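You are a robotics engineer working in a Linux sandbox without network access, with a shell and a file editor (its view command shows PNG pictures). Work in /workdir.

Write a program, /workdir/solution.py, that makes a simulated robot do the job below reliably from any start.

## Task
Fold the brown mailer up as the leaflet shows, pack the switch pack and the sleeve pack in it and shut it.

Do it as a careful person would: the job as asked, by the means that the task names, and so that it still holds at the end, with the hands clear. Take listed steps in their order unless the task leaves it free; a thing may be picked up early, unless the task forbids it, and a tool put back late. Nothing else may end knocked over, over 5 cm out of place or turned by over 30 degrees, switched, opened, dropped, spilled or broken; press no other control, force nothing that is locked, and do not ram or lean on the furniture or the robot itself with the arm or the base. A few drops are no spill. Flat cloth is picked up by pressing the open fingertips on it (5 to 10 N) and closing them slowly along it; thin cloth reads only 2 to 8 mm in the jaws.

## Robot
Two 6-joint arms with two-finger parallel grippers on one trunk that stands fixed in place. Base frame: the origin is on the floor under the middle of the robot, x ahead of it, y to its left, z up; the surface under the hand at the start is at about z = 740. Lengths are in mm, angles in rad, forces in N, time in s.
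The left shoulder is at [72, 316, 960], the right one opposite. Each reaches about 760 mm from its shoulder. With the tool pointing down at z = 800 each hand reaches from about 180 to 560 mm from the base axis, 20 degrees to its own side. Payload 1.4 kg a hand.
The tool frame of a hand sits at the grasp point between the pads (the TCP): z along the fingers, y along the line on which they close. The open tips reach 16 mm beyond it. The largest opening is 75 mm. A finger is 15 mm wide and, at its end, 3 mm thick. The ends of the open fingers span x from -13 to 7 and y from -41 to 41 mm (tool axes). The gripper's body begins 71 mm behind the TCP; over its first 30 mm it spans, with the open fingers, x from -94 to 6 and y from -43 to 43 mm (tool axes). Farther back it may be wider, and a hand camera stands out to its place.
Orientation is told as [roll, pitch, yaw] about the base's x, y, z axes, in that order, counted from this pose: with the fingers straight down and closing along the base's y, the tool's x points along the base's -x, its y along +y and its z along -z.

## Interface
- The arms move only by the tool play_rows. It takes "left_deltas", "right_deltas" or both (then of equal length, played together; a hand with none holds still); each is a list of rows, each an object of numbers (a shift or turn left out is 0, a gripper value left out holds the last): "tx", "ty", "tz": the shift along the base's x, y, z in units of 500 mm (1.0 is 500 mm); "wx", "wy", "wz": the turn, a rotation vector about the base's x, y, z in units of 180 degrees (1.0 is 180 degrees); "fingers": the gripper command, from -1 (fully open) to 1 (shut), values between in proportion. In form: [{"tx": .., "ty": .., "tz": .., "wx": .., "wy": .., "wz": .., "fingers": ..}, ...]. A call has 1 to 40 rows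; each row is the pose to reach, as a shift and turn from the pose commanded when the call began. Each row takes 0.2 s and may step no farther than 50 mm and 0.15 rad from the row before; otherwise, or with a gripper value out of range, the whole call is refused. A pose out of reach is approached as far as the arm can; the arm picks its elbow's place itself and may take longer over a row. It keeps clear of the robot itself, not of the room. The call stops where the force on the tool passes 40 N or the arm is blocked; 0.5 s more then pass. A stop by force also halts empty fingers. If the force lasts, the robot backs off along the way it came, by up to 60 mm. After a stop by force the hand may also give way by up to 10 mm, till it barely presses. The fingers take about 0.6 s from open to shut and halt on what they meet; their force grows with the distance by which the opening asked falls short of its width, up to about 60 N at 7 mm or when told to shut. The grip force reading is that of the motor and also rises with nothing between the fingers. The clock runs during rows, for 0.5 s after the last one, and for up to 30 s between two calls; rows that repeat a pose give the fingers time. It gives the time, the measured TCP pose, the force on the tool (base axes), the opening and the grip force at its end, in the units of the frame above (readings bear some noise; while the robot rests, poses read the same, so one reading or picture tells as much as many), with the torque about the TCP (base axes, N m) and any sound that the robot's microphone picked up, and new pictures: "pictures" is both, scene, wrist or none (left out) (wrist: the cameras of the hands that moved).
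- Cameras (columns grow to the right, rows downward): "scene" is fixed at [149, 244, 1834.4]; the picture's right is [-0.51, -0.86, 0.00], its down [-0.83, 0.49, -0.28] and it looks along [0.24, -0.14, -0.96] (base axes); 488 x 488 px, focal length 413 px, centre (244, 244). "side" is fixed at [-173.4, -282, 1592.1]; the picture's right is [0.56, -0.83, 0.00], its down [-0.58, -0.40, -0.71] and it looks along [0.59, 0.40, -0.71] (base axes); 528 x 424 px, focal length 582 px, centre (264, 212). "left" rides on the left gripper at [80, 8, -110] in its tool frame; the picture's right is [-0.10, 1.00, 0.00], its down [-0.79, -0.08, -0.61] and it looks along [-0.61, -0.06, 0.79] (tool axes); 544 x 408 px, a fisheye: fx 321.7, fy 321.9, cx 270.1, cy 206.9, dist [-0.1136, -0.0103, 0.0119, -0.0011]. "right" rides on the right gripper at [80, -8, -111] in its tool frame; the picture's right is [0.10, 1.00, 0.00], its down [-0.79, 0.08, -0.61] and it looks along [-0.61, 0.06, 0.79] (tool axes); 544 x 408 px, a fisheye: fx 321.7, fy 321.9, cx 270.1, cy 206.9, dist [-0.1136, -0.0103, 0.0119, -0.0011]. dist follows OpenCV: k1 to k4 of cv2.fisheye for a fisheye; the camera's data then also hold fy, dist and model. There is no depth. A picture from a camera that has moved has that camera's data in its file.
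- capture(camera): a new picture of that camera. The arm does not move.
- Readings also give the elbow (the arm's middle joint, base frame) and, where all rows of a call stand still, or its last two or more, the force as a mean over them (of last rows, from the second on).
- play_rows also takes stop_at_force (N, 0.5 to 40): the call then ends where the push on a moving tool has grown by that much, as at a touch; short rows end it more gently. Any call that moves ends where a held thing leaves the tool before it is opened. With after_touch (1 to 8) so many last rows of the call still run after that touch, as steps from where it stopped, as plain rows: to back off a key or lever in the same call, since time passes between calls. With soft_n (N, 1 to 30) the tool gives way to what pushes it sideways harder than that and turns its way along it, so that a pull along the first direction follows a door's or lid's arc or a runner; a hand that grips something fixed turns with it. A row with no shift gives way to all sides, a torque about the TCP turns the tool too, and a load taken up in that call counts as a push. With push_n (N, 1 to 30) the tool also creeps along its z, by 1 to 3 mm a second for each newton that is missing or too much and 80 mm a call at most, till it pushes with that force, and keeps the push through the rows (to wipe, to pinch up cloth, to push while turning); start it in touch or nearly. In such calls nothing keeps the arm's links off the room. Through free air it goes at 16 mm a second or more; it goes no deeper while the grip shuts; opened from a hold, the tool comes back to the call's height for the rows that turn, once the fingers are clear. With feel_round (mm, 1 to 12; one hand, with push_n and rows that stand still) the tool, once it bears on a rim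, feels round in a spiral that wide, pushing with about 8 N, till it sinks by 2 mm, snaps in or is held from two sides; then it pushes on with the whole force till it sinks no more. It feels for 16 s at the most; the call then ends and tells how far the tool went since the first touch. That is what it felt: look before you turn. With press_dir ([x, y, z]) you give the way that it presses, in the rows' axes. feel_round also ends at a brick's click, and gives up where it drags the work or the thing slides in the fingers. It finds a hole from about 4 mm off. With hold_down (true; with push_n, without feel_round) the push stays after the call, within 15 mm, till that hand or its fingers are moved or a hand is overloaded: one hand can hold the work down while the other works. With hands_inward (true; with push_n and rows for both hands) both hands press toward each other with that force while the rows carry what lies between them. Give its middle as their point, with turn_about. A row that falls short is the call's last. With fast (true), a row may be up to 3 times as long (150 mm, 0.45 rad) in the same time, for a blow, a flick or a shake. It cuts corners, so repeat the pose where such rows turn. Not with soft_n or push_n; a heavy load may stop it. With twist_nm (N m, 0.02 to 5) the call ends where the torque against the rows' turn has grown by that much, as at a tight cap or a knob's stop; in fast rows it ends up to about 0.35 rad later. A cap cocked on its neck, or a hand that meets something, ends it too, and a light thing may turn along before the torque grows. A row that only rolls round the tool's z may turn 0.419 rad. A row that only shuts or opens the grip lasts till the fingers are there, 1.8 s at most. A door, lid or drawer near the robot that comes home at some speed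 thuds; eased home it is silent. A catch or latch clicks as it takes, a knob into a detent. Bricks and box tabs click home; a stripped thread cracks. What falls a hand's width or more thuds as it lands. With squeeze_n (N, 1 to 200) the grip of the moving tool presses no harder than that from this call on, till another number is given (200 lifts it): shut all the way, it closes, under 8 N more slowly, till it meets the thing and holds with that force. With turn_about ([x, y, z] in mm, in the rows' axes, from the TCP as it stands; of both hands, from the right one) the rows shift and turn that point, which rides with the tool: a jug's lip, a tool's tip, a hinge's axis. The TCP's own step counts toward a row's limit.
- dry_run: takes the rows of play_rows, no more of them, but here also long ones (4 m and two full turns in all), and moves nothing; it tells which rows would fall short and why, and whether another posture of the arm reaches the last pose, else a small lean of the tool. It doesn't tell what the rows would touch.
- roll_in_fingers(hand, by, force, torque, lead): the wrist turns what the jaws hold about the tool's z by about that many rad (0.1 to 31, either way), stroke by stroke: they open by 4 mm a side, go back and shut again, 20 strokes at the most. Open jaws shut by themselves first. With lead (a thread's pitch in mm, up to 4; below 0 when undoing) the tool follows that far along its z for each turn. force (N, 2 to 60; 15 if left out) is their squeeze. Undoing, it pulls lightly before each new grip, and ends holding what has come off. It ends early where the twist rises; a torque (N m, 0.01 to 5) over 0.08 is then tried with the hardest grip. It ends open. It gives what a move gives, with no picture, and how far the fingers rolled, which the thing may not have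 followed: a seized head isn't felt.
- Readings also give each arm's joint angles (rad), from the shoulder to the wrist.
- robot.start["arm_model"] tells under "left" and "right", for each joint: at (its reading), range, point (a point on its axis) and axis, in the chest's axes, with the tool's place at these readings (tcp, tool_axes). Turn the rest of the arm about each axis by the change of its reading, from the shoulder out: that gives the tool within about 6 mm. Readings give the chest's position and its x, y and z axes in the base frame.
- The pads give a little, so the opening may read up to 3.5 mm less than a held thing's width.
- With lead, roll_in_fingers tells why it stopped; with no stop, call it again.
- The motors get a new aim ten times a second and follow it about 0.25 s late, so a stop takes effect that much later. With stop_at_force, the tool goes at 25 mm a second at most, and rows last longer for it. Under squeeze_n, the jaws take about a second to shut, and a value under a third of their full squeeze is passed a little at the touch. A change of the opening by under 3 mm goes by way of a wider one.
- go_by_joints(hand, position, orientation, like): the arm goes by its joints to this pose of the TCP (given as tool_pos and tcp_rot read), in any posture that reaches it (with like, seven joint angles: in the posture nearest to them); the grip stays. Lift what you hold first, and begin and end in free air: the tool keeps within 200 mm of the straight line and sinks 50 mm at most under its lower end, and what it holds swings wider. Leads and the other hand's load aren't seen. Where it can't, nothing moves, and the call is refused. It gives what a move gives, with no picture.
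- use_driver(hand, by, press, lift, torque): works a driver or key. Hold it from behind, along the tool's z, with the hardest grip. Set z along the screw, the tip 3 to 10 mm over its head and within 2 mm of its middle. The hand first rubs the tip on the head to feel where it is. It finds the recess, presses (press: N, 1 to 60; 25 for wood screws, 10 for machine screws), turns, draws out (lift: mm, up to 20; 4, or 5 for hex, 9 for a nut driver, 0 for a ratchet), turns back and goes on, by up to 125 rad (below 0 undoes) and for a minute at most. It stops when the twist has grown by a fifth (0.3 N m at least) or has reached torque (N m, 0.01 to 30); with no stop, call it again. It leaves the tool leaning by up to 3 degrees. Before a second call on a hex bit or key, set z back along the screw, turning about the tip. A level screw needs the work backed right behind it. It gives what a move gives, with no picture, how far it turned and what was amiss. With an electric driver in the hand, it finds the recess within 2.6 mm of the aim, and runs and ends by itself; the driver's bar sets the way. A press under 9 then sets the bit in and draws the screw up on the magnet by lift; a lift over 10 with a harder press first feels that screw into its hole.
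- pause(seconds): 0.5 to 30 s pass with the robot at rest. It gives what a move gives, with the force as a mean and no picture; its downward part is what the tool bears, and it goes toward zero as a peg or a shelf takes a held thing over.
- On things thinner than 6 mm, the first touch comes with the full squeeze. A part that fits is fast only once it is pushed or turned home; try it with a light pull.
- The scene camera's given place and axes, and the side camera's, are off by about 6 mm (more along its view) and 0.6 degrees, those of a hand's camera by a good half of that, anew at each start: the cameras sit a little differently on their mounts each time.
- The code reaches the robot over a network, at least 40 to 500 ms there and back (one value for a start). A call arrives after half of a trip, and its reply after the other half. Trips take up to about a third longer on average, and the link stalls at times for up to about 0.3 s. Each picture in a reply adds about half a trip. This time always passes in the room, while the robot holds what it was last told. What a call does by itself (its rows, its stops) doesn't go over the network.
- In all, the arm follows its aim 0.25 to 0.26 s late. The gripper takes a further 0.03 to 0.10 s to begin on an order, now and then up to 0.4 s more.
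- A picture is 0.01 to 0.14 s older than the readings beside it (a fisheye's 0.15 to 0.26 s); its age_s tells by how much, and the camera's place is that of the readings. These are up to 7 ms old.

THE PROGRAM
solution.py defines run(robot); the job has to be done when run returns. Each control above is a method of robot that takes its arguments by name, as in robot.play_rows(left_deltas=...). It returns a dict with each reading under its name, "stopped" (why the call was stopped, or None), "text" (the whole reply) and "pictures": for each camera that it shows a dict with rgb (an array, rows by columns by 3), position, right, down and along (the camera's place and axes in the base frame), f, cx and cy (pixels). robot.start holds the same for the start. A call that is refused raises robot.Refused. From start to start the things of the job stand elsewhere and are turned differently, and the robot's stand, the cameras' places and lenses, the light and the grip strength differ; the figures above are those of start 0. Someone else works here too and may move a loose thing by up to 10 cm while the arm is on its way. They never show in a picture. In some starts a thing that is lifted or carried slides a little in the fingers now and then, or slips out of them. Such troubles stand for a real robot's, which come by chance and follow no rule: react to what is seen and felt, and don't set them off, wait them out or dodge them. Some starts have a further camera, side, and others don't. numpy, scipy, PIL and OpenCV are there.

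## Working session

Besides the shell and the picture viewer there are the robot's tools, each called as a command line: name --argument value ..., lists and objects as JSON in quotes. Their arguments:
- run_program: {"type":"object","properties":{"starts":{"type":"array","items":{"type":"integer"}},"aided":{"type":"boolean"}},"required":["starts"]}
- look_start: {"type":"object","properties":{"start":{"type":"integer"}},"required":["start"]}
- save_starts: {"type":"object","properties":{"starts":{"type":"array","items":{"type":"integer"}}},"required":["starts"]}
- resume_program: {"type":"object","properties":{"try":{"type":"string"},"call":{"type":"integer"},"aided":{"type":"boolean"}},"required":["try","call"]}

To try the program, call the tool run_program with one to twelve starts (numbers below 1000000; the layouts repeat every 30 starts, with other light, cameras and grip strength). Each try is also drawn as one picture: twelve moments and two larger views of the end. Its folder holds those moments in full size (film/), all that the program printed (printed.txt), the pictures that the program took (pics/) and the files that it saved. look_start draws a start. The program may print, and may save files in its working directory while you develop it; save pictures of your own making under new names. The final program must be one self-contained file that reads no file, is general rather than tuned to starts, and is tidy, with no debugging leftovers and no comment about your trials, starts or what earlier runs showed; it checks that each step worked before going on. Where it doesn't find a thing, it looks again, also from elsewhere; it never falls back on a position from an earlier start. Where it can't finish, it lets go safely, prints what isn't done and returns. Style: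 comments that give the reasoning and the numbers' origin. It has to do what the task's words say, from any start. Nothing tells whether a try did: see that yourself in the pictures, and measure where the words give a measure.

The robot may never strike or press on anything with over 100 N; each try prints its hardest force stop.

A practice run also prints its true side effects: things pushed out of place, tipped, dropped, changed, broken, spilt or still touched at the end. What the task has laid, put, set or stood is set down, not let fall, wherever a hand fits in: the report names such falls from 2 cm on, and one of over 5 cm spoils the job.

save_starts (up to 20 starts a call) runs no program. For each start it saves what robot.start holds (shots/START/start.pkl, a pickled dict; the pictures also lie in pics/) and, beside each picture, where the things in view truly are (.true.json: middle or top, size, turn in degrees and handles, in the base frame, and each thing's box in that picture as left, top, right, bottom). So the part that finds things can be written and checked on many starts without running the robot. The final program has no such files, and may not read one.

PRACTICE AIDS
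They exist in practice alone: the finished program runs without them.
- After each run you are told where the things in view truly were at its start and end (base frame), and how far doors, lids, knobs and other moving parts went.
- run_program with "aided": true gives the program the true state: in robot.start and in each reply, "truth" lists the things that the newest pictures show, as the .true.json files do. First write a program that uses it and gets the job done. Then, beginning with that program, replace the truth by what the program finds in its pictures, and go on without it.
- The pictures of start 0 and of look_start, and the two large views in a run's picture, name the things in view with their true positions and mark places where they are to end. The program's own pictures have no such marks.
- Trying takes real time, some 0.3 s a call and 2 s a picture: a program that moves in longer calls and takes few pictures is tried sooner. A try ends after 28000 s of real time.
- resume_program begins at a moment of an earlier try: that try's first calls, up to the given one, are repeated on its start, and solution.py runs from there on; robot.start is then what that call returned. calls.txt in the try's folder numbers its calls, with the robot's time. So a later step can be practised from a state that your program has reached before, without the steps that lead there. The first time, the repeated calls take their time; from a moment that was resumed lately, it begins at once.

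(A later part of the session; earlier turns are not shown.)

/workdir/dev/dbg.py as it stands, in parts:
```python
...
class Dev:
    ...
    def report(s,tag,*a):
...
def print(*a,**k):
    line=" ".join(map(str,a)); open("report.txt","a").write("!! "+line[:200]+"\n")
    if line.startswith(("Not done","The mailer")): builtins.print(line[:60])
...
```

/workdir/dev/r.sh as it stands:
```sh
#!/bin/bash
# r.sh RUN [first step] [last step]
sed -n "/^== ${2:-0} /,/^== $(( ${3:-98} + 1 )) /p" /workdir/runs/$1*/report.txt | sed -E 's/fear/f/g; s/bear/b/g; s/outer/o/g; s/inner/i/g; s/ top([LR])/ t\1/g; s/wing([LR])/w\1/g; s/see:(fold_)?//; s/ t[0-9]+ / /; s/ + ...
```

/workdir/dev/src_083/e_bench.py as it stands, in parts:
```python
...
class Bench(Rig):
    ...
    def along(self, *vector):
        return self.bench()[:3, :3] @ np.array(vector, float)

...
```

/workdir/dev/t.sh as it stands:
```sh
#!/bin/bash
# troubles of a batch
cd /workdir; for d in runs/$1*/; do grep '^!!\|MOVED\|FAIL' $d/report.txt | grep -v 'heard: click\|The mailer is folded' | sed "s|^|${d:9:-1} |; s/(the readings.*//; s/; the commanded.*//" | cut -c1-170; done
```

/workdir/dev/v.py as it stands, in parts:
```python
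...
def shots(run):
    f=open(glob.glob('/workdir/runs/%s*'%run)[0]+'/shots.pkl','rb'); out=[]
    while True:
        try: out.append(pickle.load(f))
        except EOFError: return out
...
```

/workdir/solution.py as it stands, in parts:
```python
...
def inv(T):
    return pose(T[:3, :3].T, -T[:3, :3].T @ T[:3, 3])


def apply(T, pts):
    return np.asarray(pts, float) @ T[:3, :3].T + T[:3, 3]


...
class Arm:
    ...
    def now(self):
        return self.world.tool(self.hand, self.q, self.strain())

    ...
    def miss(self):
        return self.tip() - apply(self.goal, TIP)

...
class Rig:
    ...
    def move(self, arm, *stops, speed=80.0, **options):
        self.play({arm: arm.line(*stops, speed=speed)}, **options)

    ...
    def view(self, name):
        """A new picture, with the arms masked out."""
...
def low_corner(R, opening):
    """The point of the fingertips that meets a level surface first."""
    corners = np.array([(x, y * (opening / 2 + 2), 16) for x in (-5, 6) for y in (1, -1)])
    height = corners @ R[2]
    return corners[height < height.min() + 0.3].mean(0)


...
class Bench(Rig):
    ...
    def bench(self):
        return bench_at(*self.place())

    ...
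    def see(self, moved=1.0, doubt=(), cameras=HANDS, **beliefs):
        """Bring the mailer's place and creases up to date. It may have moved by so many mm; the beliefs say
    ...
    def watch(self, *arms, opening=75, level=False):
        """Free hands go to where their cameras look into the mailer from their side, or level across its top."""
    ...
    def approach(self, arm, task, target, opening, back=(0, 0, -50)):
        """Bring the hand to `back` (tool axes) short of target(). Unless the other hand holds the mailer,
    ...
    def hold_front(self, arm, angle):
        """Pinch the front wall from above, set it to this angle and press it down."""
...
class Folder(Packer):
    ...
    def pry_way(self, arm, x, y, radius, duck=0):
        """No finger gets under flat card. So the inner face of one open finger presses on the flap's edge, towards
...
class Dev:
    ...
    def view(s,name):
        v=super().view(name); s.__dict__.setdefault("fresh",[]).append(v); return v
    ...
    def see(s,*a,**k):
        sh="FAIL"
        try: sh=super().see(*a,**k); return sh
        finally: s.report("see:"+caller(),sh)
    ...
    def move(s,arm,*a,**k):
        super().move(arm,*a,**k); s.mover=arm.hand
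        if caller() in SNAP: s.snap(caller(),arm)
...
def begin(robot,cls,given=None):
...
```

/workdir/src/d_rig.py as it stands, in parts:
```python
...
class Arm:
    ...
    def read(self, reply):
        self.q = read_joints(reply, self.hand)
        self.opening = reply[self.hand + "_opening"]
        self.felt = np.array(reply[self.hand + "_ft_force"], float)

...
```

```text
truly, parts that move: brown mailer right inner wall turns from 90 (shut) to 0 (open) degrees: 0 at the start, -0.2 to 111.2 on the way, 96.3 at the end; brown mailer left front ear turns from 90 (shut) to 0 (open) degrees: -0 at the start, -24.7 to 156.9 on the way, 89.5 at the end; brown mailer left inner wall turns from 90 (shut) to 0 (open) degrees: 0 at the start, 0 to 111.5 on the way, 93.5 at the end; brown mailer left wall top turns from 90 (shut) to 0 (open) degrees: 0 at the start, -1 to 98 on the way, 85.8 at the end; brown mailer right wall top turns from 90 (shut) to 0 (open) degrees: 0 at the start, -1 to 98.2 on the way, 83 at the end; brown mailer left outer wall turns from 90 (shut) to 0 (open) degrees: -0 at the start, -0.1 to 90 on the way, 89.6 at the end; brown mailer back wall turns from 90 (shut) to 0 (open) degrees: -0 at the start, -0.2 to 146.5 on the way, 91 at the end; brown mailer right back ear turns from 90 (shut) to 0 (open) degrees: 0 at the start, -24.6 to 144 on the way, 89.5 at the end
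The mailer is folded, packed and shut.

start 84: the program ran to its end; ended at 1244 s after 540 calls; force stops 0; side effects: none; picture: runs/084_start84/film.png
truly, at the start (base frame, mm): brown mailer middle [462.0, -12.0, 742.0], turned -2.0 degrees; switch pack middle [407.0, -201.0, 749.0], turned 161.0 degrees; brown mailer inside top [462.0, -8.0, 743.0], turned -2.0 degrees; sleeve pack middle [545.0, 431.0, 748.0], turned 41.0 degrees; brown mailer left lid wing middle [364.0, 165.0, 742.0], turned to -0.0 degrees (shut 90.0, open 0.0); brown mailer left back ear middle [351.0, 78.0, 742.0], turned to -0.0 degrees (shut 90.0, open 0.0); brown mailer lid middle [469.0, 161.0, 742.0], turned to 0.0 degrees (shut 90.0, open 0.0); brown mailer tuck flap middle [472.0, 242.0, 742.0], turned to 0.0 degrees (shut 90.0, open 0.0); brown mailer left front ear middle [344.0, -93.0, 742.0], turned to -0.0 degrees (shut 90.0, open 0.0); brown mailer back wall middle [465.0, 75.0, 742.0], turned to -0.1 degrees (shut 90.0, open 0.0); brown mailer left wall top middle [304.0, -6.0, 742.0], turned to -0.0 degrees (shut 90.0, open 0.0); brown mailer left outer wall middle [338.0, -7.0, 742.0], turned to -0.0 degrees (shut 90.0, open 0.0); brown mailer left inner wall middle [271.0, -5.0, 742.0], turned to -0.0 degrees (shut 90.0, open 0.0); brown mailer front wall middle [459.0, -98.0, 742.0], turned to -0.0 degrees (shut 90.0, open 0.0); brown mailer right lid wing middle [573.0, 157.0, 742.0], turned to -0.0 degrees (shut 90.0, open 0.0); brown mailer right back ear middle [580.0, 69.0, 742.0], turned to -0.0 degrees (shut 90.0, open 0.0)
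truly, at the end (base frame, mm): brown mailer middle [421.0, 5.0, 741.0], turned -95.0 degrees; rusty switch middle [410.0, -600.0, 744.0], turned -85.0 degrees; scrap tray middle [505.0, -490.0, 754.0], turned -90.0 degrees; brown mailer left wall top middle [429.0, 95.0, 803.0], turned to 89.9 degrees (shut 90.0, open 0.0); brown mailer right wall top middle [413.0, -85.0, 803.0], turned to 89.3 degrees (shut 90.0, open 0.0); brown mailer left outer wall middle [429.0, 98.0, 772.0], turned to 89.5 degrees (shut 90.0, open 0.0); switch lead middle [555.0, -587.0, 742.0]; brown mailer left inner wall middle [429.0, 91.0, 773.0], turned to 89.4 degrees (shut 90.0, open 0.0); brown mailer right outer wall middle [413.0, -88.0, 772.0], turned to 89.5 degrees (shut 90.0, open 0.0); brown mailer right inner wall middle [414.0, -81.0, 773.0], turned to 90.0 degrees (shut 90.0, open 0.0); brown mailer right lid wing middle [415.0, -76.0, 778.0], turned to 91.2 degrees (shut 90.0, open 0.0); brown mailer front wall middle [364.0, 10.0, 772.0], turned to 89.1 degrees (shut 90.0, open 0.0); brown mailer tuck flap middle [367.0, 10.0, 771.0], turned to 88.3 degrees (shut 90.0, open 0.0); brown mailer lid middle [421.0, 5.0, 800.0], turned to 91.3 degrees (shut 90.0, open 0.0)
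truly, parts that move: brown mailer left lid wing turns from 90 (shut) to 0 (open) degrees: -0 at the start, -39.4 to 153.6 on the way, 91.5 at the end; brown mailer left back ear turns from 90 (shut) to 0 (open) degrees: -0 at the start, -23.6 to 145.8 on the way, 89.5 at the end; brown mailer lid turns from 90 (shut) to 0 (open) degrees: 0 at the start, -20.5 to 91.3 on the way, 91.3 at the end; brown mailer tuck flap turns from 90 (shut) to 0 (open) degrees: 0 at the start, 0 to 112.9 on the way, 88.3 at the end; brown mailer left front ear turns from 90 (shut) to 0 (open) degrees: -0 at the start, -24.7 to 155 on the way, 89.5 at the end; brown mailer back wall turns from 90 (shut) to 0 (open) degrees: -0.1 at the start, -0.1 to 147.6 on the way, 91.1 at the end; brown mailer left wall top turns from 90 (shut) to 0 (open) degrees: -0 at the start, -0.8 to 98.1 on the way, 89.9 at the end; brown mailer left outer wall turns from 90 (shut) to 0 (open) degrees: -0 at the start, -0.6 to 90.4 on the way, 89.5 at the end
The mailer is folded, packed and shut.

start 85: the program ran to its end; ended at 1248 s after 538 calls; force stops 0; side effects: none; picture: runs/084_start85/film.png
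truly, at the start (base frame, mm): brown mailer middle [421.0, 47.0, 741.0], turned -69.0 degrees; switch pack middle [523.0, -206.0, 749.0], turned -146.0 degrees; brown mailer inside top [425.0, 48.0, 743.0], turned -69.0 degrees; sleeve pack middle [354.0, 451.0, 748.0], turned 163.0 degrees; brown mailer left inner wall middle [351.0, 225.0, 741.0], turned to 0.0 degrees (shut 90.0, open 0.0); brown mailer left wall top middle [363.0, 194.0, 741.0], turned to 0.0 degrees (shut 90.0, open 0.0); brown mailer left outer wall middle [376.0, 162.0, 741.0], turned to -0.0 degrees (shut 90.0, open 0.0); scrap tray middle [455.0, -490.0, 754.0], turned -90.0 degrees; brown mailer left front ear middle [299.0, 122.0, 741.0], turned to -0.0 degrees (shut 90.0, open 0.0); rusty switch middle [360.0, -600.0, 744.0], turned -85.0 degrees; brown mailer left back ear middle [459.0, 185.0, 741.0], turned to 0.0 degrees (shut 90.0, open 0.0); brown mailer front wall middle [340.0, 15.0, 741.0], turned to 0.0 degrees (shut 90.0, open 0.0); brown mailer left lid wing middle [544.0, 207.0, 741.0], turned to 0.0 degrees (shut 90.0, open 0.0); brown mailer back wall middle [502.0, 78.0, 741.0], turned to -0.0 degrees (shut 90.0, open 0.0); switch lead middle [505.0, -587.0, 742.0]; bright switch middle [500.0, -625.0, 744.0], turned -96.0 degrees
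truly, at the end (base frame, mm): brown mailer middle [422.0, 9.0, 741.0], turned -90.0 degrees; scrap tray middle [455.0, -490.0, 754.0], turned -90.0 degrees; rusty switch middle [360.0, -600.0, 744.0], turned -85.0 degrees; switch lead middle [505.0, -587.0, 742.0]; bright switch middle [500.0, -625.0, 744.0], turned -96.0 degrees; brown mailer left wall top middle [423.0, 99.0, 803.0], turned to 90.3 degrees (shut 90.0, open 0.0); brown mailer right wall top middle [421.0, -82.0, 803.0], turned to 87.2 degrees (shut 90.0, open 0.0); brown mailer right front ear middle [389.0, -81.0, 772.0], turned to 89.5 degrees (shut 90.0, open 0.0); brown mailer left outer wall middle [423.0, 102.0, 772.0], turned to 89.5 degrees (shut 90.0, open 0.0); brown mailer right outer wall middle [421.0, -85.0, 772.0], turned to 89.5 degrees (shut 90.0, open 0.0); brown mailer left inner wall middle [423.0, 95.0, 772.0], turned to 89.0 degrees (shut 90.0, open 0.0); brown mailer right inner wall middle [421.0, -78.0, 773.0], turned to 92.1 degrees (shut 90.0, open 0.0); brown mailer right lid wing middle [422.0, -74.0, 778.0], turned to 89.9 degrees (shut 90.0, open 0.0); brown mailer front wall middle [364.0, 9.0, 772.0], turned to 87.3 degrees (shut 90.0, open 0.0); brown mailer tuck flap middle [368.0, 9.0, 771.0], turned to 88.2 degrees (shut 90.0, open 0.0); brown mailer lid middle [422.0, 9.0, 800.0], turned to 91.3 degrees (shut 90.0, open 0.0)
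truly, parts that move: brown mailer left inner wall turns from 90 (shut) to 0 (open) degrees: 0 at the start, 0 to 107.6 on the way, 89 at the end; brown mailer left wall top turns from 90 (shut) to 0 (open) degrees: 0 at the start, -0.8 to 98.2 on the way, 90.3 at the end; brown mailer left outer wall turns from 90 (shut) to 0 (open) degrees: -0 at the start, -1.1 to 90.1 on the way, 89.5 at the end; brown mailer left front ear turns from 90 (shut) to 0 (open) degrees: -0 at the start, -24.3 to 161.3 on the way, 89.5 at the end; brown mailer left back ear turns from 90 (shut) to 0 (open) degrees: 0 at the start, -23.6 to 143.6 on the way, 89.5 at the end; brown mailer front wall turns from 90 (shut) to 0 (open) degrees: 0 at the start, 0 to 147.7 on the way, 87.3 at the end; brown mailer left lid wing turns from 90 (shut) to 0 (open) degrees: 0 at the start, -40.9 to 150 on the way, 89.2 at the end; brown mailer back wall turns from 90 (shut) to 0 (open) degrees: -0 at the start, -0.2 to 147.6 on the way, 91.1 at the end
The mailer is folded, packed and shut.

start 86: the program ran to its end; ended at 863 s after 385 calls; force stops 0; side effects: sleeve pack was let fall 4 cm into its place; picture: runs/084_start86/film.png
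truly, at the start (base frame, mm): brown mailer middle [392.0, 27.0, 742.0], turned -76.0 degrees; switch pack middle [404.0, -317.0, 749.0], turned -107.0 degrees; brown mailer inside top [395.0, 28.0, 743.0], turned -76.0 degrees; sleeve pack middle [565.0, 377.0, 748.0], turned 3.0 degrees; brown mailer right front ear middle [336.0, -105.0, 742.0], turned to -0.0 degrees (shut 90.0, open 0.0); brown mailer right outer wall middle [421.0, -93.0, 742.0], turned to -0.0 degrees (shut 90.0, open 0.0); brown mailer right wall top middle [429.0, -126.0, 742.0], turned to -0.0 degrees (shut 90.0, open 0.0); brown mailer right inner wall middle [437.0, -158.0, 742.0], turned to -0.0 degrees (shut 90.0, open 0.0); brown mailer front wall middle [307.0, 7.0, 742.0], turned to -0.0 degrees (shut 90.0, open 0.0); brown mailer right back ear middle [502.0, -64.0, 742.0], turned to -0.0 degrees (shut 90.0, open 0.0); brown mailer back wall middle [476.0, 48.0, 742.0], turned to -0.0 degrees (shut 90.0, open 0.0); brown mailer left front ear middle [281.0, 119.0, 742.0], turned to -0.0 degrees (shut 90.0, open 0.0); brown mailer left inner wall middle [346.0, 213.0, 742.0], turned to -0.0 degrees (shut 90.0, open 0.0); brown mailer left outer wall middle [362.0, 148.0, 742.0], turned to -0.0 degrees (shut 90.0, open 0.0); brown mailer right lid wing middle [584.0, -33.0, 742.0], turned to -0.0 degrees (shut 90.0, open 0.0); brown mailer left wall top middle [354.0, 181.0, 742.0], turned to -0.0 degrees (shut 90.0, open 0.0)
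truly, at the end (base frame, mm): brown mailer middle [513.0, -183.0, 741.0], turned -89.0 degrees; switch pack middle [508.0, -191.0, 752.0], turned 91.0 degrees; brown mailer inside top [517.0, -183.0, 743.0], turned -89.0 degrees; sleeve pack middle [503.0, -119.0, 798.0], turned -89.0 degrees; brown mailer right front ear middle [482.0, -274.0, 772.0], turned to 89.5 degrees (shut 90.0, open 0.0); brown mailer right wall top middle [515.0, -274.0, 803.0], turned to 87.7 degrees (shut 90.0, open 0.0); brown mailer right outer wall middle [515.0, -277.0, 772.0], turned to 89.5 degrees (shut 90.0, open 0.0); brown mailer right inner wall middle [515.0, -270.0, 773.0], turned to 91.7 degrees (shut 90.0, open 0.0); brown mailer right lid wing middle [579.0, -286.0, 858.0], turned to 0.2 degrees (shut 90.0, open 0.0); brown mailer front wall middle [455.0, -185.0, 772.0], turned to 87.6 degrees (shut 90.0, open 0.0); brown mailer right back ear middle [548.0, -273.0, 772.0], turned to 89.5 degrees (shut 90.0, open 0.0); scrap tray middle [505.0, -590.0, 754.0], turned -90.0 degrees; brown mailer tuck flap middle [581.0, -182.0, 939.0], turned to 0.1 degrees (shut 90.0, open 0.0); brown mailer lid middle [576.0, -182.0, 857.0], turned to 0.0 degrees (shut 90.0, open 0.0); rusty switch middle [410.0, -700.0, 744.0], turned -85.0 degrees; brown mailer back wall middle [571.0, -182.0, 772.0], turned to 86.5 degrees (shut 90.0, open 0.0)
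truly, parts that move: brown mailer right front ear turns from 90 (shut) to 0 (open) degrees: -0 at the start, -28.3 to 153.4 on the way, 89.5 at the end; brown mailer right outer wall turns from 90 (shut) to 0 (open) degrees: -0 at the start, -8 to 90.2 on the way, 89.5 at the end; brown mailer right wall top turns from 90 (shut) to 0 (open) degrees: -0 at the start, -1 to 98.4 on the way, 87.7 at the end; brown mailer right inner wall turns from 90 (shut) to 0 (open) degrees: -0 at the start, -0.3 to 111.1 on the way, 91.7 at the end; brown mailer front wall turns from 90 (shut) to 0 (open) degrees: -0 at the start, -0 to 147.9 on the way, 87.6 at the end; brown mailer right back ear turns from 90 (shut) to 0 (open) degrees: -0 at the start, -26.8 to 146 on the way, 89.5 at the end; brown mailer back wall turns from 90 (shut) to 0 (open) degrees: -0 at the start, -0.1 to 147.2 on the way, 86.5 at the end; brown mailer left front ear turns from 90 (shut) to 0 (open) degrees: -0 at the start, -24.5 to 162.2 on the way, 89.5 at the end
Not done: pack the sleeve pack; fold the tuck flap; fold the
```

```bash
cd /workdir; bash dev/t.sh 084 | grep -v "heard: thud\|DROPPED"; for k in 75 76 78; do bash dev/r.sh 084_start$k 12 13 | grep -A6 " drop " | cut -c1-150; done
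```

```text
start77 !! locate carrier switch pack 324
start77 !! locate lay_aside switch pack 336
start77 !! PACK SHIFT search switch pack (433,-53) (554,-38) 337
start77 !! pack the switch pack: the right hand can't take the switch pack as it lies
start77 !! locate lay_aside switch pack 357
start77 !! PACK SHIFT search switch pack (554,-38) (482,97) 358
start77 !! pack the switch pack: the right hand can't take the switch pack as it lies
start77 !! locate lay_aside switch pack 375
start77 !! PACK SHIFT search switch pack (482,97) (374,181) 376
start77 !! pack the switch pack: the right hand can't take the switch pack as it lies
start77 !! Not done: pack the switch pack; pack the sleeve pack; fold the tuck flap; fold the left wing; fold the right wing; crease the lid; shut the lid
start79 !! locate carrier switch pack 346
start80 !! locate pick sleeve pack 63
start80 !! PACK SHIFT pick sleeve pack (589,340) (565,344) 69
start80 !! PACK SHIFT pick sleeve pack (565,344) (602,342) 71
start80 !! locate carrier sleeve pack 363
start81 !! locate carrier switch pack 325
start82 !! locate carrier sleeve pack 362
start83 !! locate carrier switch pack 317
start83 !! PACK SHIFT pick switch pack (402,-118) (392,-106) 320
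start84 !! locate carrier sleeve pack 365
start85 !! fold the right side wall: the flap does not come up
start85 !! locate carrier switch pack 340
start86 !! locate carrier sleeve pack 333
start86 !! locate lay_aside sleeve pack 345
start86 !! PACK SHIFT search sleeve pack (418,94) (536,62) 346
start86 !! pack the sleeve pack: the left hand can't take the sleeve pack as it lies
start86 !! locate lay_aside sleeve pack 366
start86 !! PACK SHIFT search sleeve pack (536,62) (530,-26) 367
start86 !! pack the sleeve pack: the left hand can't take the sleeve pack as it lies
start86 !! locate lay_aside sleeve pack 383
start86 !! PACK SHIFT search sleeve pack (530,-26) (511,-122) 384
start86 !! pack the sleeve pack: the left hand can't take the sleeve pack as it lies
start86 !! Not done: pack the sleeve pack; fold the tuck flap; fold the left wing; fold the right wing; crease the lid; shut the lid
319 drop R (-11,-5,93) m(0,-1,-1) op66.2 423,-15,-44 e(4,5,-0) iL=87/94 iR=87/94 tL=92/86 tR=93/86 sw(408,-17,752),0
!! pack the switch pack: DROPPED
325 recover 0.82 423,-15,-44 e(4,5,-0) iL=87/94 iR=87/94 tL=92/86 tR=93/86
329 end 423,-15,-44 e(4,5,-0) iL=87/94 iR=87/94 tL=92/86 tR=93/86
ck 330 t772
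== 13 pack the sleeve pack
340 slide 0.91 422,11,44 e(3,6,0) iL=87/94 iR=88/94 tL=92/86 tR=93/86
362 drop L (-11,5,96) m(-1,-1,1) op57.1 463,37,44 e(-7,3,0) iR=89/94 sl(462,25,769),0
!! pack the sleeve pack: DROPPED
368 recover 0.86 463,38,44 e(-7,4,0) iR=89/94
371 end 463,38,44 e(-7,4,0) 
ck 372 t816
== 14 fold the tuck flap
362 drop L (-6,32,99) m(1,-1,0) op57.1 466,39,44 e(-1,2,-0)  sl(444,52,769),0
!! pack the sleeve pack: DROPPED
368 recover 0.87 466,39,44 e(-1,2,-0) 
390 pack 0.81 463,38,45 e(-2,2,1) 
ck 391 t911
== 14 fold the tuck flap
```

```bash
cd /workdir; sed -n 368,391p runs/084_start78/calls.txt | cut -c1-140; awk '$1>=369 && $1<=388' runs/084_start78/joints.txt | awk -F'|' '{print $1,$7,$8}'; bash dev/r.sh 084_start85 10 10 | cut -c1-150;  bash dev/r.sh 084_start80 4 4 | cut -c1-150
```

```text
368 860.4 s capture
369 865.4 s play_rows
370 871.0 s play_rows
371 871.2 s capture
372 880.9 s play_rows
373 882.7 s play_rows
374 882.9 s capture
375 884.2 s play_rows
376 885.5 s play_rows
377 889.4 s play_rows
378 890.5 s play_rows
379 891.5 s play_rows
380 892.4 s play_rows
381 893.4 s play_rows
382 894.3 s play_rows
383 895.6 s play_rows
384 896.9 s play_rows
385 899.0 s play_rows
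386 899.2 s capture
387 908.7 s play_rows
388 909.8 s play_rows
389 910.0 s capture
390 910.3 s capture
391 911.7 s pause
369 l 20   felt   2.00   0.80   1.50   miss   2.77   2.17   2.91 
370 r 24   felt   0.60  -1.50   1.80   miss  -0.84  -1.03   1.00 
372 l 40   felt  -6.60   4.70  -1.20   miss -23.18   7.36  28.69 
373 l  6   felt  -6.00   4.10  -0.80   miss  -0.54  -2.49   0.80 
375 l  2   felt  -2.50   2.10   0.30   miss  -0.72   0.25  -1.03 
376 l  3   felt   2.20  -0.80   2.00   miss   1.30   0.53   2.91 
377 l  6   felt   0.90   0.30   2.10   miss  -1.88   1.97  -4.31 
378 l  2   felt   5.20  -3.40  -0.70   miss  -1.40   0.19  -3.70 
379 l  2   felt  -8.60   5.60  -0.20   miss  -2.38  -0.17  -4.74 
380 l  1   felt  -5.30   2.70  -0.20   miss  -1.34   0.06  -1.79 
381 l  1   felt   3.60  -1.20  -1.70   miss   1.45   0.27   2.08 
382 l  1   felt  -0.50   1.80  -0.60   miss  -2.26   4.68  -6.09 
383 l  3   felt   1.00  -1.40   3.10   miss  -0.58   0.32  -5.60 
384 l  3   felt   3.40  -1.70   2.10   miss  -0.09   1.27  -5.82 
385 l  7   felt  -5.70   4.50  -1.70   miss  -4.27   7.58  -5.83 
387 l 40   felt   1.90  -1.70   1.10   miss  -1.85 -23.08  20.92 
388 l  2   felt   0.50   0.20   0.60   miss   1.31  -0.74   2.89 
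== 10 fold the right side wall
213 side 0.91 406,5,-2 e(-8,-7,-0) fL=96/88 fR=92/87 front=89
215 pry 0.93 406,5,-2 e(-8,-7,0) fL=96/88 fR=92/87
217 pry 0.94 407,5,-2 e(-7,-8,0) fL=96/88 fR=92/87
219 pry 0.93 407,6,-2 e(-7,-7,0) fL=96/88 fR=92/87
221 pry 0.95 407,5,-2 e(-7,-8,0) fL=96/88 fR=92/87
223 pry 0.94 407,6,-2 e(-7,-7,0) fL=96/88 fR=92/87
225 pry 0.96 407,6,-2 e(-7,-7,0) fL=96/88 fR=92/87
227 pry 0.92 407,6,-2 e(-7,-7,0) fL=96/88 fR=92/87
229 pry 0.95 407,6,-2 e(-7,-8,0) fL=96/88 fR=92/87
!! fold the right side wall: the flap does not come up
235 recover 0.80 406,8,-2 e(-8,-6,0) fL=96/87 fR=92/87
243 side 0.98 406,7,-1 e(-8,-7,1) fL=96/88 fR=92/87
245 pry 0.91 407,7,-2 e(-7,-7,0) fL=96/88 fR=92/87
247 pry 0.95 407,6,-1 e(-7,-8,-0) fL=96/88 fR=92/87
249 pry 0.93 407,6,-2 e(-7,-8,-1) fL=96/88 fR=92/87
251 pry 0.92 408,7,-1 e(-6,-7,-0) fL=96/88 fR=92/87 tR=25
258 right_back 0.90 406,8,-1 e(-8,-6,-0) back=88 fL=96/88 fR=92/87
!!    # 262 heard: click, click
267 side 0.85 407,9,-1 e(-7,-6,-0) fL=96/90 fR=90 iR=99/94 oR=90 tR=80/86
ck 274 t636
== 11 fold the left side wall
== 4 lay the sleeve pack aside
!! locate pick sleeve pack 63
!! PACK SHIFT pick sleeve pack (589,340) (565,344) 69
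!! PACK SHIFT pick sleeve pack (565,344) (602,342) 71
87 end 411,-49,57 e(-1,-11,-2)  sw(524,-342,749),0 sl(579,356,748),0
ck 88 t159
== 5 fold the back wall
```

```bash
cd /workdir; awk '($1>=212 && $1<=230)||($1>=243&&$1<=251)' runs/084_start85/joints.txt | awk -F'|' '{print $1,$6,$7,$8}'; cat dev/v.py dev/fo.py; python3 dev/v.py 084_start85 3 0.9 215:right 217:right 249:right; grep -c "see:pry" runs/08[134]*/report.txt | sed 's/runs.//; s/.report.txt//; s/_start/_/' | paste -sd' '
```

```text
212 l  4   F   0.00   0.00  -9.00   felt  -1.30   2.40   9.20   miss  -0.00   0.36   1.11 
214 r 19   F   0.00   0.00   0.00   felt   0.30   0.10   1.00   miss  -0.92  -0.73   0.12 
216 r 30   F   0.00   0.00   0.00   felt   0.60   1.10  -2.30   miss  -1.32   2.24  -0.95 
218 r 11   F   0.00   0.00   0.00   felt  -3.30   0.80   0.00   miss  -0.09   0.66   0.28 
220 r 30   F   0.00   0.00   0.00   felt   1.60   0.60  -1.90   miss   0.14   2.84   0.28 
222 r 10   F   0.00   0.00   0.00   felt  -1.40   1.00  -0.90   miss   0.12  -0.20   0.80 
224 r 30   F   0.00   0.00   0.00   felt  -0.80  -0.50  -1.20   miss  -2.50   1.77  -0.97 
226 r 15   F   0.00   0.00   0.00   felt  -1.40   0.40   1.00   miss   0.56   0.30   0.56 
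228 r 30   F   0.00   0.00   0.00   felt  -0.60  -0.40  -3.30   miss  -1.96   2.37  -0.75 
230 l 11   F   0.00   0.00   0.00   felt   0.40   0.40  -3.40   miss  -0.25  -0.62   0.19 
244 r 19   F   0.00   0.00   0.00   felt   0.70   1.40   0.70   miss   0.07  -0.22   0.45 
246 r 30   F   0.00   0.00   0.00   felt   2.40   1.60  -1.00   miss  -0.73   3.23   0.32 
248 r 13   F   0.00   0.00   0.00   felt  -3.50   0.10  -0.20   miss   0.15  -0.54  -0.53 
250 r 30   F   0.00   0.00   0.00   felt   0.50   0.10  -1.70   miss   1.51  -0.09  -0.61 
"""v.py RUN cols scale [crop=x0,y0,x1,y1] [m] tag:cam ...  -> dev/a.png ; m = overlay model"""
import sys,pickle; sys.path.insert(0,'/workdir/dev')
from q import *
def shots(run):
    f=open(glob.glob('/workdir/runs/%s*'%run)[0]+'/shots.pkl','rb'); out=[]
    while True:
        try: out.append(pickle.load(f))
        except EOFError: return out
def mkview(d):
    v=View.__new__(View); v.__dict__.update(d)
    if v.rgb.ndim<3: v.rgb=cv2.imdecode(v.rgb,1); v.hidden=cv2.imdecode(v.hidden,0)
    v.soft=cv2.GaussianBlur(v.rgb.astype(np.float32),(0,0),0.7); return v
def mkworld(s):
    w=World(); w.__dict__.update({k:(v.copy() if hasattr(v,'copy') else v) for k,v in s['world'].items()}); return w
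def paint(v,w,sc,crop=None,model=True,label=""):
    im=cv2.resize(v.rgb[...,::-1],None,fx=sc,fy=sc,interpolation=cv2.INTER_CUBIC if sc>1 else cv2.INTER_AREA)
    if model:
        F=w.panels()
        for n in NAMES:
            o=np.array(PANELS[n][3],float); o=np.concatenate([np.linspace(a,b,6) for a,b in zip(o,np.roll(o,-1,0))])
            cv2.polylines(im,[((v.project(v.T,apply(F[n],np.c_[o,np.zeros(len(o))]))+.5)*sc*8).astype(np.int32)],True,(0,255,255),1,cv2.LINE_AA,3)
    if crop is None and v.name not in HANDS:
        c=v.project(v.T,apply(w.floor(),(0,30,40))); r=210*v.f[0]/np.linalg.norm(v.T[:3,3]-w.floor()[:3,3])
        k=408/(2*r); im=cv2.warpAffine(im,np.array([[k,0,(272-c[0]*k)*sc],[0,k,(204-c[1]*k)*sc]]),(int(544*sc),int(408*sc)),flags=cv2.INTER_CUBIC)
    elif crop: im=im[int(crop[1]*sc):int(crop[3]*sc),int(crop[0]*sc):int(crop[2]*sc)].copy()
    cv2.putText(im,label,(3,12),0,0.45,(255,255,255),1,cv2.LINE_AA); return im
def sheet(ims,cols):
    h,w=max(i.shape[0] for i in ims),max(i.shape[1] for i in ims); S=np.zeros((h*-(-len(ims)//cols),w*cols,3),np.uint8)
    for k,i in enumerate(ims): S[k//cols*h:k//cols*h+i.shape[0],k%cols*w:k%cols*w+i.shape[1]]=i
    cv2.imwrite('/workdir/dev/a.png',S)
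if __name__=="__main__":
    S=shots(sys.argv[1]); crop=None; model=False; ims=[]
    for a in sys.argv[4:]:
        if a=="m": model=not model
        elif a.startswith("crop="): crop=eval(a[5:] or "None")
        else:
            t,c=a.split(":"); s,d=[(s,d) for s in S if t in (s['tag'],str(s['n'])) for d in s['views'] if d['name'].startswith(c)][-1]
            ims.append(paint(mkview(d),mkworld(s),float(sys.argv[3]),crop,model,a))
    sheet(ims,int(sys.argv[2]))
from v import *
def folder(r,tag=None,n=None,k=-1):
    s=[x for x in shots(r) if x['tag']==tag or x['n']==n][k]
    f=Folder.__new__(Folder); f.world=mkworld(s); f.arms={}
    c=pickle.load(open(glob.glob('/workdir/runs/%s'%r)[0]+'/ck_s5.pkl','rb')); f.__dict__.update(c['st']); f.__dict__.update(s['st']); f.table=Table.__new__(Table); f.table.__dict__.update(f.tab)
    for n_,P in list(f.packs.items()): f.note_pack(n_,P)
    for h in HANDS: a=Arm.__new__(Arm); a.__dict__.update(s['full'][h]); a.world=f.world; f.arms[h]=a
    f.left,f.right=f.arms.values(); f.shot=s; return f
def dense(sol):
    sol=np.array(sol); s=np.linspace(0,.5,7)[:,None]
    return (sol[:,:,None,None]*s+sol[:,None,:,None]*(1-s)).reshape(len(sol),-1,3)
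def gap(A,B):
    a,b=dense(A),dense(B); d,j=cKDTree(b.reshape(-1,3)).query(a.reshape(-1,3)); i=d.argmin(); return "%d:%s/%s"%(d[i],PART[i//a.shape[1]],PART[j[i]//b.shape[1]])
def told(a,T,F,op):
    l=chain(a.hand,a.command(T,np.array(F,float))); return [*apply(l[-1],hand_solids(op)),*arm_solids(l)]
081_33:10 081_41:10 081_43:14 081_45:10 081_47:14 081_49:10 081_50:10 081_51:10 081_55:10 081_56:10 081_58:12 081_59:12 083_60:10 083_62:8 083_64:10 083_65:10 083_66:10 083_67:18 083_68:8 083_69:12 083_70:14 083_72:10 083_74:10 083_91:14 084_75:14 084_76:10 084_77:12 084_78:10 084_79:12 084_80:8 084_81:10 084_82:14 084_83:10 084_84:10 084_85:20 084_86:8
```

View /workdir/dev/a.png

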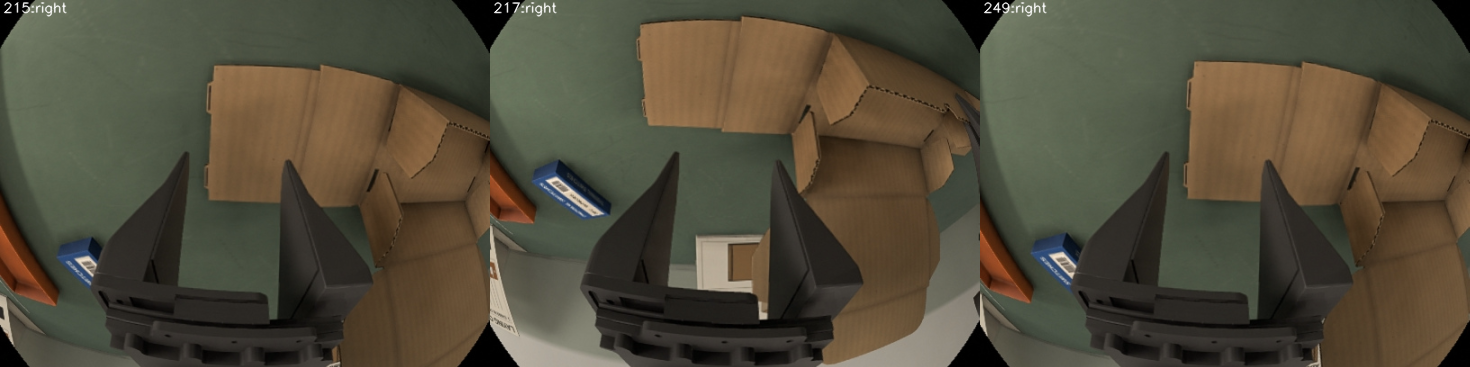

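```bash
cd /workdir/dev; cat > pries.py <<'E'
import sys,glob,re
from v import shots
for d in sorted(sum((glob.glob('/workdir/runs/%s*'%a) for a in sys.argv[1:]),[])):
    txt=open(d+'/report.txt').read(); S={s['n']:s for s in shots(d.split('/')[-1])}; out=[]
    for part in txt.split('== ')[1:]:
        k=int(part.split()[0]); ns=[int(l.split()[0]) for l in part.split('\n') if 'see:pry' in l][1::2]
        key={5:'bearL',6:'fearR',7:'fearL',10:'topR',11:'topL'}.get(k)
        if ns: out.append(key+":"+",".join("%.0f"%S[n]['truth'].get(key,-99) for n in ns))
    print(d[14:].replace('start',''),*["%-20s"%o for o in out])
E
python3 pries.py 081 083 084
```

```text
081_33 bearL:36             fearR:38             topR:-0,25           topL:25             
081_41 bearL:11,39          fearR:36             topR:24              topL:26             
081_43 bearL:14,40          fearR:37             topR:3,25            topL:3,25           
081_45 bearL:5,39           fearR:37             topR:25              topL:24             
081_47 bearL:13,39          fearR:36             topR:3,24            topL:4,26           
081_49 bearL:14,39          fearR:37             topR:24              topL:23             
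081_50 bearL:14,39          fearR:38             topR:26              topL:27             
081_51 bearL:13,39          fearR:38             topR:26              topL:43             
081_55 bearL:7,39           fearR:37             topR:25              topL:24             
081_56 bearL:35             fearR:34             topR:5,22            topL:18             
081_58 bearL:36             fearR:37             topR:0,25            topL:3,26           
081_59 bearL:13,39          fearR:39             topR:4,24            topL:46             
083_60 bearL:13,38          fearR:37             topR:22              topL:25             
083_62 bearL:36             fearR:37             topR:23              topL:25             
083_64 bearL:13,40          fearR:36             topR:24              topL:25             
083_65 bearL:12,39          fearR:37             topR:26              topL:25             
083_66 bearL:13,39          fearR:37             topR:24              topL:24             
083_67 bearL:9,40           fearR:37             topR:-0,-0,-0,25     topL:2,26           
083_68 bearL:35             fearR:38             topR:25              topL:26             
083_69 bearL:14,39          fearR:37             topR:5,24            topL:18             
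083_70 bearL:14,39          fearR:37             topR:-0,1,26         topL:26             
083_72 bearL:35             fearR:13,37          topR:24              topL:26             
083_74 bearL:14,39          fearR:37             topR:24              topL:23             
083_91 bearL:8,39           fearR:38             topR:-0,26           topL:-1,24          
084_75 bearL:8,40           fearR:37             topR:-0,-0,25        topL:25             
084_76 bearL:5,38           fearR:38             topR:24              topL:26             
084_77 bearL:14,40          fearR:37             topR:-0,23           topL:25             
084_78 bearL:4,39           fearR:38             topR:23              topL:25             
084_79 bearL:12,39          fearR:37             topR:5,25            topL:25             
084_80 bearL:37             fearR:38             topR:26              topL:25             
084_81 bearL:14,39          fearR:38             topR:25              topL:24             
084_82 bearL:13,39          fearR:37             topR:3,25            topL:4,24           
084_83 bearL:11,39          fearR:38             topR:26              topL:24             
084_84 bearL:13,39          fearR:38             topR:26              topL:24             
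084_85 bearL:14,39          fearR:37             topR:-1,-0,0,0,0,25  topL:25             
084_86 bearL:36             fearR:37             topR:23              topL:26             
```

```bash
cd /workdir; grep -B1 "^== 10" runs/084_start85/report.txt runs/083_start67/report.txt; cat dev/mk.sh; cat > dev/x_pry.py <<'E'
def run(robot):
    s,tag=begin(robot,Folder); arm=s.right; w=s.world; crease=-7,157.6,63,22
    s.watch(arm); s.hold_front(s.left,89); s.see(3,cameras=("right",))
    for k in range(2):
        s.approach(arm,"topR",lambda:s.pry_way(arm,*crease)[0]["to"],50,(0,0,-12)); s.see(2,cameras=("right",))
        way=s.pry_way(arm,*crease)
        for a,b in ((0,3),(3,4),(4,5),(5,6),(6,7),(7,9),(9,12),(12,99)):
            s.move(arm,*way[a:b]); s.view("right"); tr=dict(s.robot.truth); B=s.bench()
            builtins.print(s.robot.n,b,apply(inv(B)@arm.now(),low_corner(arm.goal[:3,:3],50)),"miss",arm.miss()@B[:3,:3],"felt",arm.felt@B[:3,:3],[tr.get(n+"R") for n in("outer","top","inner")]); s.report("x")
        arm.task=None
        if tr.get("topR",0)>10: break
E
bash dev/mk.sh; cat dev/x_pry.py >> solution.py
```

```text
runs/084_start85/report.txt-ck 209 t493
runs/084_start85/report.txt:== 10 fold the right side wall
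--
runs/083_start67/report.txt-ck 213 t510
runs/083_start67/report.txt:== 10 fold the right side wall
#!/bin/bash
cd /workdir; cat src/*.py dev/dbg.py "$@" > solution.py; python3 -m py_compile solution.py
```

resume_program --try "runs/084_start85" --call 209 --aided true

```text
start 85: the program ran to its end; ended at 514 s after 21 calls; force stops 0; side effects: sm box front is still touched; picture: runs/085_start85/film.png
truly, at the start (base frame, mm): brown mailer middle [421.0, 47.0, 741.0], turned -69.0 degrees; switch pack middle [523.0, -206.0, 749.0], turned -146.0 degrees; brown mailer inside top [425.0, 48.0, 743.0], turned -69.0 degrees; sleeve pack middle [354.0, 451.0, 748.0], turned 163.0 degrees; brown mailer left inner wall middle [351.0, 225.0, 741.0], turned to 0.0 degrees (shut 90.0, open 0.0); brown mailer left wall top middle [363.0, 194.0, 741.0], turned to 0.0 degrees (shut 90.0, open 0.0); brown mailer left outer wall middle [376.0, 162.0, 741.0], turned to -0.0 degrees (shut 90.0, open 0.0); scrap tray middle [455.0, -490.0, 754.0], turned -90.0 degrees; brown mailer left front ear middle [299.0, 122.0, 741.0], turned to -0.0 degrees (shut 90.0, open 0.0); rusty switch middle [360.0, -600.0, 744.0], turned -85.0 degrees; brown mailer left back ear middle [459.0, 185.0, 741.0], turned to 0.0 degrees (shut 90.0, open 0.0); brown mailer front wall middle [340.0, 15.0, 741.0], turned to 0.0 degrees (shut 90.0, open 0.0); brown mailer left lid wing middle [544.0, 207.0, 741.0], turned to 0.0 degrees (shut 90.0, open 0.0); brown mailer back wall middle [502.0, 78.0, 741.0], turned to -0.0 degrees (shut 90.0, open 0.0); switch lead middle [505.0, -587.0, 742.0]; bright switch middle [500.0, -625.0, 744.0], turned -96.0 degrees
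truly, at the end (base frame, mm): brown mailer middle [414.0, 13.0, 742.0], turned -92.0 degrees; switch pack middle [568.0, -331.0, 749.0], turned -160.0 degrees; brown mailer inside top [418.0, 13.0, 743.0], turned -92.0 degrees; sleeve pack middle [354.0, 451.0, 748.0], turned 163.0 degrees; brown mailer left front ear middle [385.0, 101.0, 771.0], turned to 96.5 degrees (shut 90.0, open 0.0); brown mailer front wall middle [357.0, 15.0, 772.0], turned to 89.5 degrees (shut 90.0, open 0.0); brown mailer right inner wall middle [408.0, -175.0, 757.0], turned to -0.0 degrees (shut 90.0, open 0.0); brown mailer right wall top middle [409.0, -145.0, 743.0], turned to 24.1 degrees (shut 90.0, open 0.0); brown mailer left outer wall middle [418.0, 137.0, 742.0], turned to 0.3 degrees (shut 90.0, open 0.0); brown mailer left back ear middle [457.0, 104.0, 776.0], turned to 85.5 degrees (shut 90.0, open 0.0); brown mailer right front ear middle [379.0, -75.0, 771.0], turned to 92.1 degrees (shut 90.0, open 0.0); brown mailer right outer wall middle [410.0, -111.0, 742.0], turned to 0.0 degrees (shut 90.0, open 0.0); brown mailer right back ear middle [451.0, -79.0, 776.0], turned to 87.5 degrees (shut 90.0, open 0.0); brown mailer right lid wing middle [498.0, -94.0, 854.0], turned to 0.4 degrees (shut 90.0, open 0.0); brown mailer left wall top middle [419.0, 171.0, 742.0], turned to -0.1 degrees (shut 90.0, open 0.0); brown mailer back wall middle [478.0, 11.0, 771.0], turned to 74.6 degrees (shut 90.0, open 0.0)
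truly, parts that move: brown mailer left inner wall turns from 90 (shut) to 0 (open) degrees: 0 at the start, 0 to 1 on the way, 0.1 at the end; brown mailer left wall top turns from 90 (shut) to 0 (open) degrees: 0 at the start, -0.8 to 1.2 on the way, -0.1 at the end; brown mailer left outer wall turns from 90 (shut) to 0 (open) degrees: -0 at the start, -0.1 to 3.1 on the way, 0.3 at the end; brown mailer left front ear turns from 90 (shut) to 0 (open) degrees: -0 at the start, -24.3 to 161.3 on the way, 96.5 at the end; brown mailer left back ear turns from 90 (shut) to 0 (open) degrees: 0 at the start, -23.6 to 143.6 on the way, 85.5 at the end; brown mailer front wall turns from 90 (shut) to 0 (open) degrees: 0 at the start, 0 to 147.7 on the way, 89.5 at the end; brown mailer left lid wing turns from 90 (shut) to 0 (open) degrees: 0 at the start, -40.9 to 0 on the way, -21.3 at the end; brown mailer back wall turns from 90 (shut) to 0 (open) degrees: -0 at the start, -0.2 to 147.6 on the way, 74.6 at the end
216 3 [  -6.6 -227.2   -0.5] miss [ 0.5 -0.1 -0.6] felt [ 1.5 -0.1  5.1] [0.1, -0.1, 0.1]
218 4 [  -7.8 -220.8   -0.7] miss [-0.7  1.3 -0.6] felt [-4.5 -6.2  2.4] [0.2, -0.1, 0.1]
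220 5 [  -7.6 -220.8   -0.6] miss [-0.6  1.3 -0.6] felt [-3.1 -5.9  0.1] [0.2, -0.1, 0.1]
222 6 [  -7.7 -220.4    1.2] miss [-0.6  1.5 -3.2] felt [ 0.2 -3.8 -2.4] [0.9, -0.1, 0.1]
224 7 [  -7.4 -220.4    7.6] miss [-0.4  1.  -1.2] felt [ 0.6 -3.8 -1.5] [2.7, 1.1, 0.8]
226 9 [  -7.3 -219.3   16.3] miss [-0.2  0.3 -1.1] felt [ 2.  -3.8 -1.9] [4.4, 3.5, 3.1]
228 12 [ -12.  -215.5   29.6] miss [ 0.5 -0.7  0.4] felt [ 5.7 -3.4 -1.3] [6.2, 8.3, 7.8]
230 99 [ -10.2 -193.2   82. ] miss [ 1.8 -0.7  1.4] felt [ 2.8  1.8 -1.8] [0.0, 24.1, -0.0]
```

```bash
cd /workdir; sed -i 's/for a,b in ((0,3).*/for a,b in [((0,99),),((0,7),(7,99)),((0,6),(6,99)),((0,5),(5,99))][k]:/; s/for k in range(2)/for k in range(4)/' dev/x_pry.py; bash dev/mk.sh dev/x_pry.py
```

```text
(no output)
```

resume_program --try "runs/084_start85" --call 209 --aided true

```text
start 85: the program ran to its end; ended at 518 s after 13 calls; force stops 0; side effects: sm box front is still touched; picture: runs/086_start85/film.png
truly, at the start (base frame, mm): brown mailer middle [421.0, 47.0, 741.0], turned -69.0 degrees; switch pack middle [523.0, -206.0, 749.0], turned -146.0 degrees; brown mailer inside top [425.0, 48.0, 743.0], turned -69.0 degrees; sleeve pack middle [354.0, 451.0, 748.0], turned 163.0 degrees; brown mailer left inner wall middle [351.0, 225.0, 741.0], turned to 0.0 degrees (shut 90.0, open 0.0); brown mailer left wall top middle [363.0, 194.0, 741.0], turned to 0.0 degrees (shut 90.0, open 0.0); brown mailer left outer wall middle [376.0, 162.0, 741.0], turned to -0.0 degrees (shut 90.0, open 0.0); scrap tray middle [455.0, -490.0, 754.0], turned -90.0 degrees; brown mailer left front ear middle [299.0, 122.0, 741.0], turned to -0.0 degrees (shut 90.0, open 0.0); rusty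 switch middle [360.0, -600.0, 744.0], turned -85.0 degrees; brown mailer left back ear middle [459.0, 185.0, 741.0], turned to 0.0 degrees (shut 90.0, open 0.0); brown mailer front wall middle [340.0, 15.0, 741.0], turned to 0.0 degrees (shut 90.0, open 0.0); brown mailer left lid wing middle [544.0, 207.0, 741.0], turned to 0.0 degrees (shut 90.0, open 0.0); brown mailer back wall middle [502.0, 78.0, 741.0], turned to -0.0 degrees (shut 90.0, open 0.0); switch lead middle [505.0, -587.0, 742.0]; bright switch middle [500.0, -625.0, 744.0], turned -96.0 degrees
truly, at the end (base frame, mm): brown mailer middle [414.0, 13.0, 742.0], turned -92.0 degrees; switch pack middle [568.0, -331.0, 749.0], turned -160.0 degrees; brown mailer inside top [418.0, 13.0, 743.0], turned -92.0 degrees; sleeve pack middle [354.0, 451.0, 748.0], turned 163.0 degrees; brown mailer left front ear middle [385.0, 101.0, 771.0], turned to 96.5 degrees (shut 90.0, open 0.0); brown mailer front wall middle [357.0, 15.0, 772.0], turned to 89.5 degrees (shut 90.0, open 0.0); brown mailer right inner wall middle [408.0, -174.0, 757.0], turned to 0.7 degrees (shut 90.0, open 0.0); brown mailer right wall top middle [409.0, -144.0, 743.0], turned to 24.9 degrees (shut 90.0, open 0.0); brown mailer left outer wall middle [418.0, 137.0, 742.0], turned to 0.3 degrees (shut 90.0, open 0.0); brown mailer right front ear middle [379.0, -75.0, 771.0], turned to 92.1 degrees (shut 90.0, open 0.0); brown mailer left back ear middle [457.0, 104.0, 776.0], turned to 85.4 degrees (shut 90.0, open 0.0); brown mailer right outer wall middle [410.0, -111.0, 742.0], turned to -0.0 degrees (shut 90.0, open 0.0); brown mailer right back ear middle [451.0, -79.0, 776.0], turned to 87.5 degrees (shut 90.0, open 0.0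); brown mailer right lid wing middle [498.0, -94.0, 854.0], turned to 0.4 degrees (shut 90.0, open 0.0); brown mailer left wall top middle [419.0, 171.0, 742.0], turned to -0.1 degrees (shut 90.0, open 0.0); brown mailer back wall middle [478.0, 11.0, 771.0], turned to 74.6 degrees (shut 90.0, open 0.0)
truly, parts that move: brown mailer left inner wall turns from 90 (shut) to 0 (open) degrees: 0 at the start, 0 to 0.1 on the way, 0.1 at the end; brown mailer left wall top turns from 90 (shut) to 0 (open) degrees: 0 at the start, -0.1 to 0 on the way, -0.1 at the end; brown mailer left outer wall turns from 90 (shut) to 0 (open) degrees: -0 at the start, -0 to 0.3 on the way, 0.3 at the end; brown mailer left front ear turns from 90 (shut) to 0 (open) degrees: -0 at the start, -0 to 96.5 on the way, 96.5 at the end; brown mailer left back ear turns from 90 (shut) to 0 (open) degrees: 0 at the start, 0 to 85.5 on the way, 85.4 at the end; brown mailer front wall turns from 90 (shut) to 0 (open) degrees: 0 at the start, 0 to 89.5 on the way, 89.5 at the end; brown mailer left lid wing turns from 90 (shut) to 0 (open) degrees: 0 at the start, -21.3 to 0 on the way, -21.3 at the end; brown mailer back wall turns from 90 (shut) to 0 (open) degrees: -0 at the start, -0 to 74.6 on the way, 74.6 at the end
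216 99 [ -12.2 -190.1   79. ] miss [-0.3  2.3 -1.2] felt [ 0.1  1.1 -0.7] [0.8, -0.3, -0.5]
220 7 [  -7.6 -220.3    6.1] miss [-0.5  1.2 -2.4] felt [-0.1 -4.6 -1.9] [2.3, 1.2, 0.6]
222 99 [ -12.3 -193.2   79.7] miss [-0.1 -0.8 -1. ] felt [-0.3  0.7 -2.7] [-0.0, 24.9, 0.7]
```

```bash
cd /workdir; cat > dev/x_pry.py <<'E'
def run(robot):
    s,tag=begin(robot,Folder); arm=s.right; w=s.world; crease=-7,157.6,63,22
    s.watch(arm); s.hold_front(s.left,89); s.see(3,cameras=("right",))
    for k in range(18):
        s.approach(arm,"topR",lambda:s.pry_way(arm,*crease)[0]["to"],50,(0,0,-12))
        if k%3==0: s.see(2,cameras=("right",))
        way=s.pry_way(arm,*crease)
        if k%3==1: way=way[:5]+[dict(x,rows=3) for x in way[5:]]
        if k%3==2: way=way[:4]+[dict(x,force=x["force"]+s.along(0,0.8,0)) for x in way[4:]]
        s.move(arm,*way[:9]); s.view("right"); tr=dict(s.robot.truth); B=s.bench()
        builtins.print(s.robot.n,("fast","slow","hard")[k%3],apply(inv(B)@arm.now(),low_corner(arm.goal[:3,:3],50)),"felt",arm.felt@B[:3,:3],[tr.get(n+"R") for n in("outer","top","inner")]); s.report("x")
        s.move(arm,way[0]); s.move(arm,way[-1]["to"],speed=200)
        arm.task=None
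E
bash dev/mk.sh dev/x_pry.py
```

```text
(no output)
```

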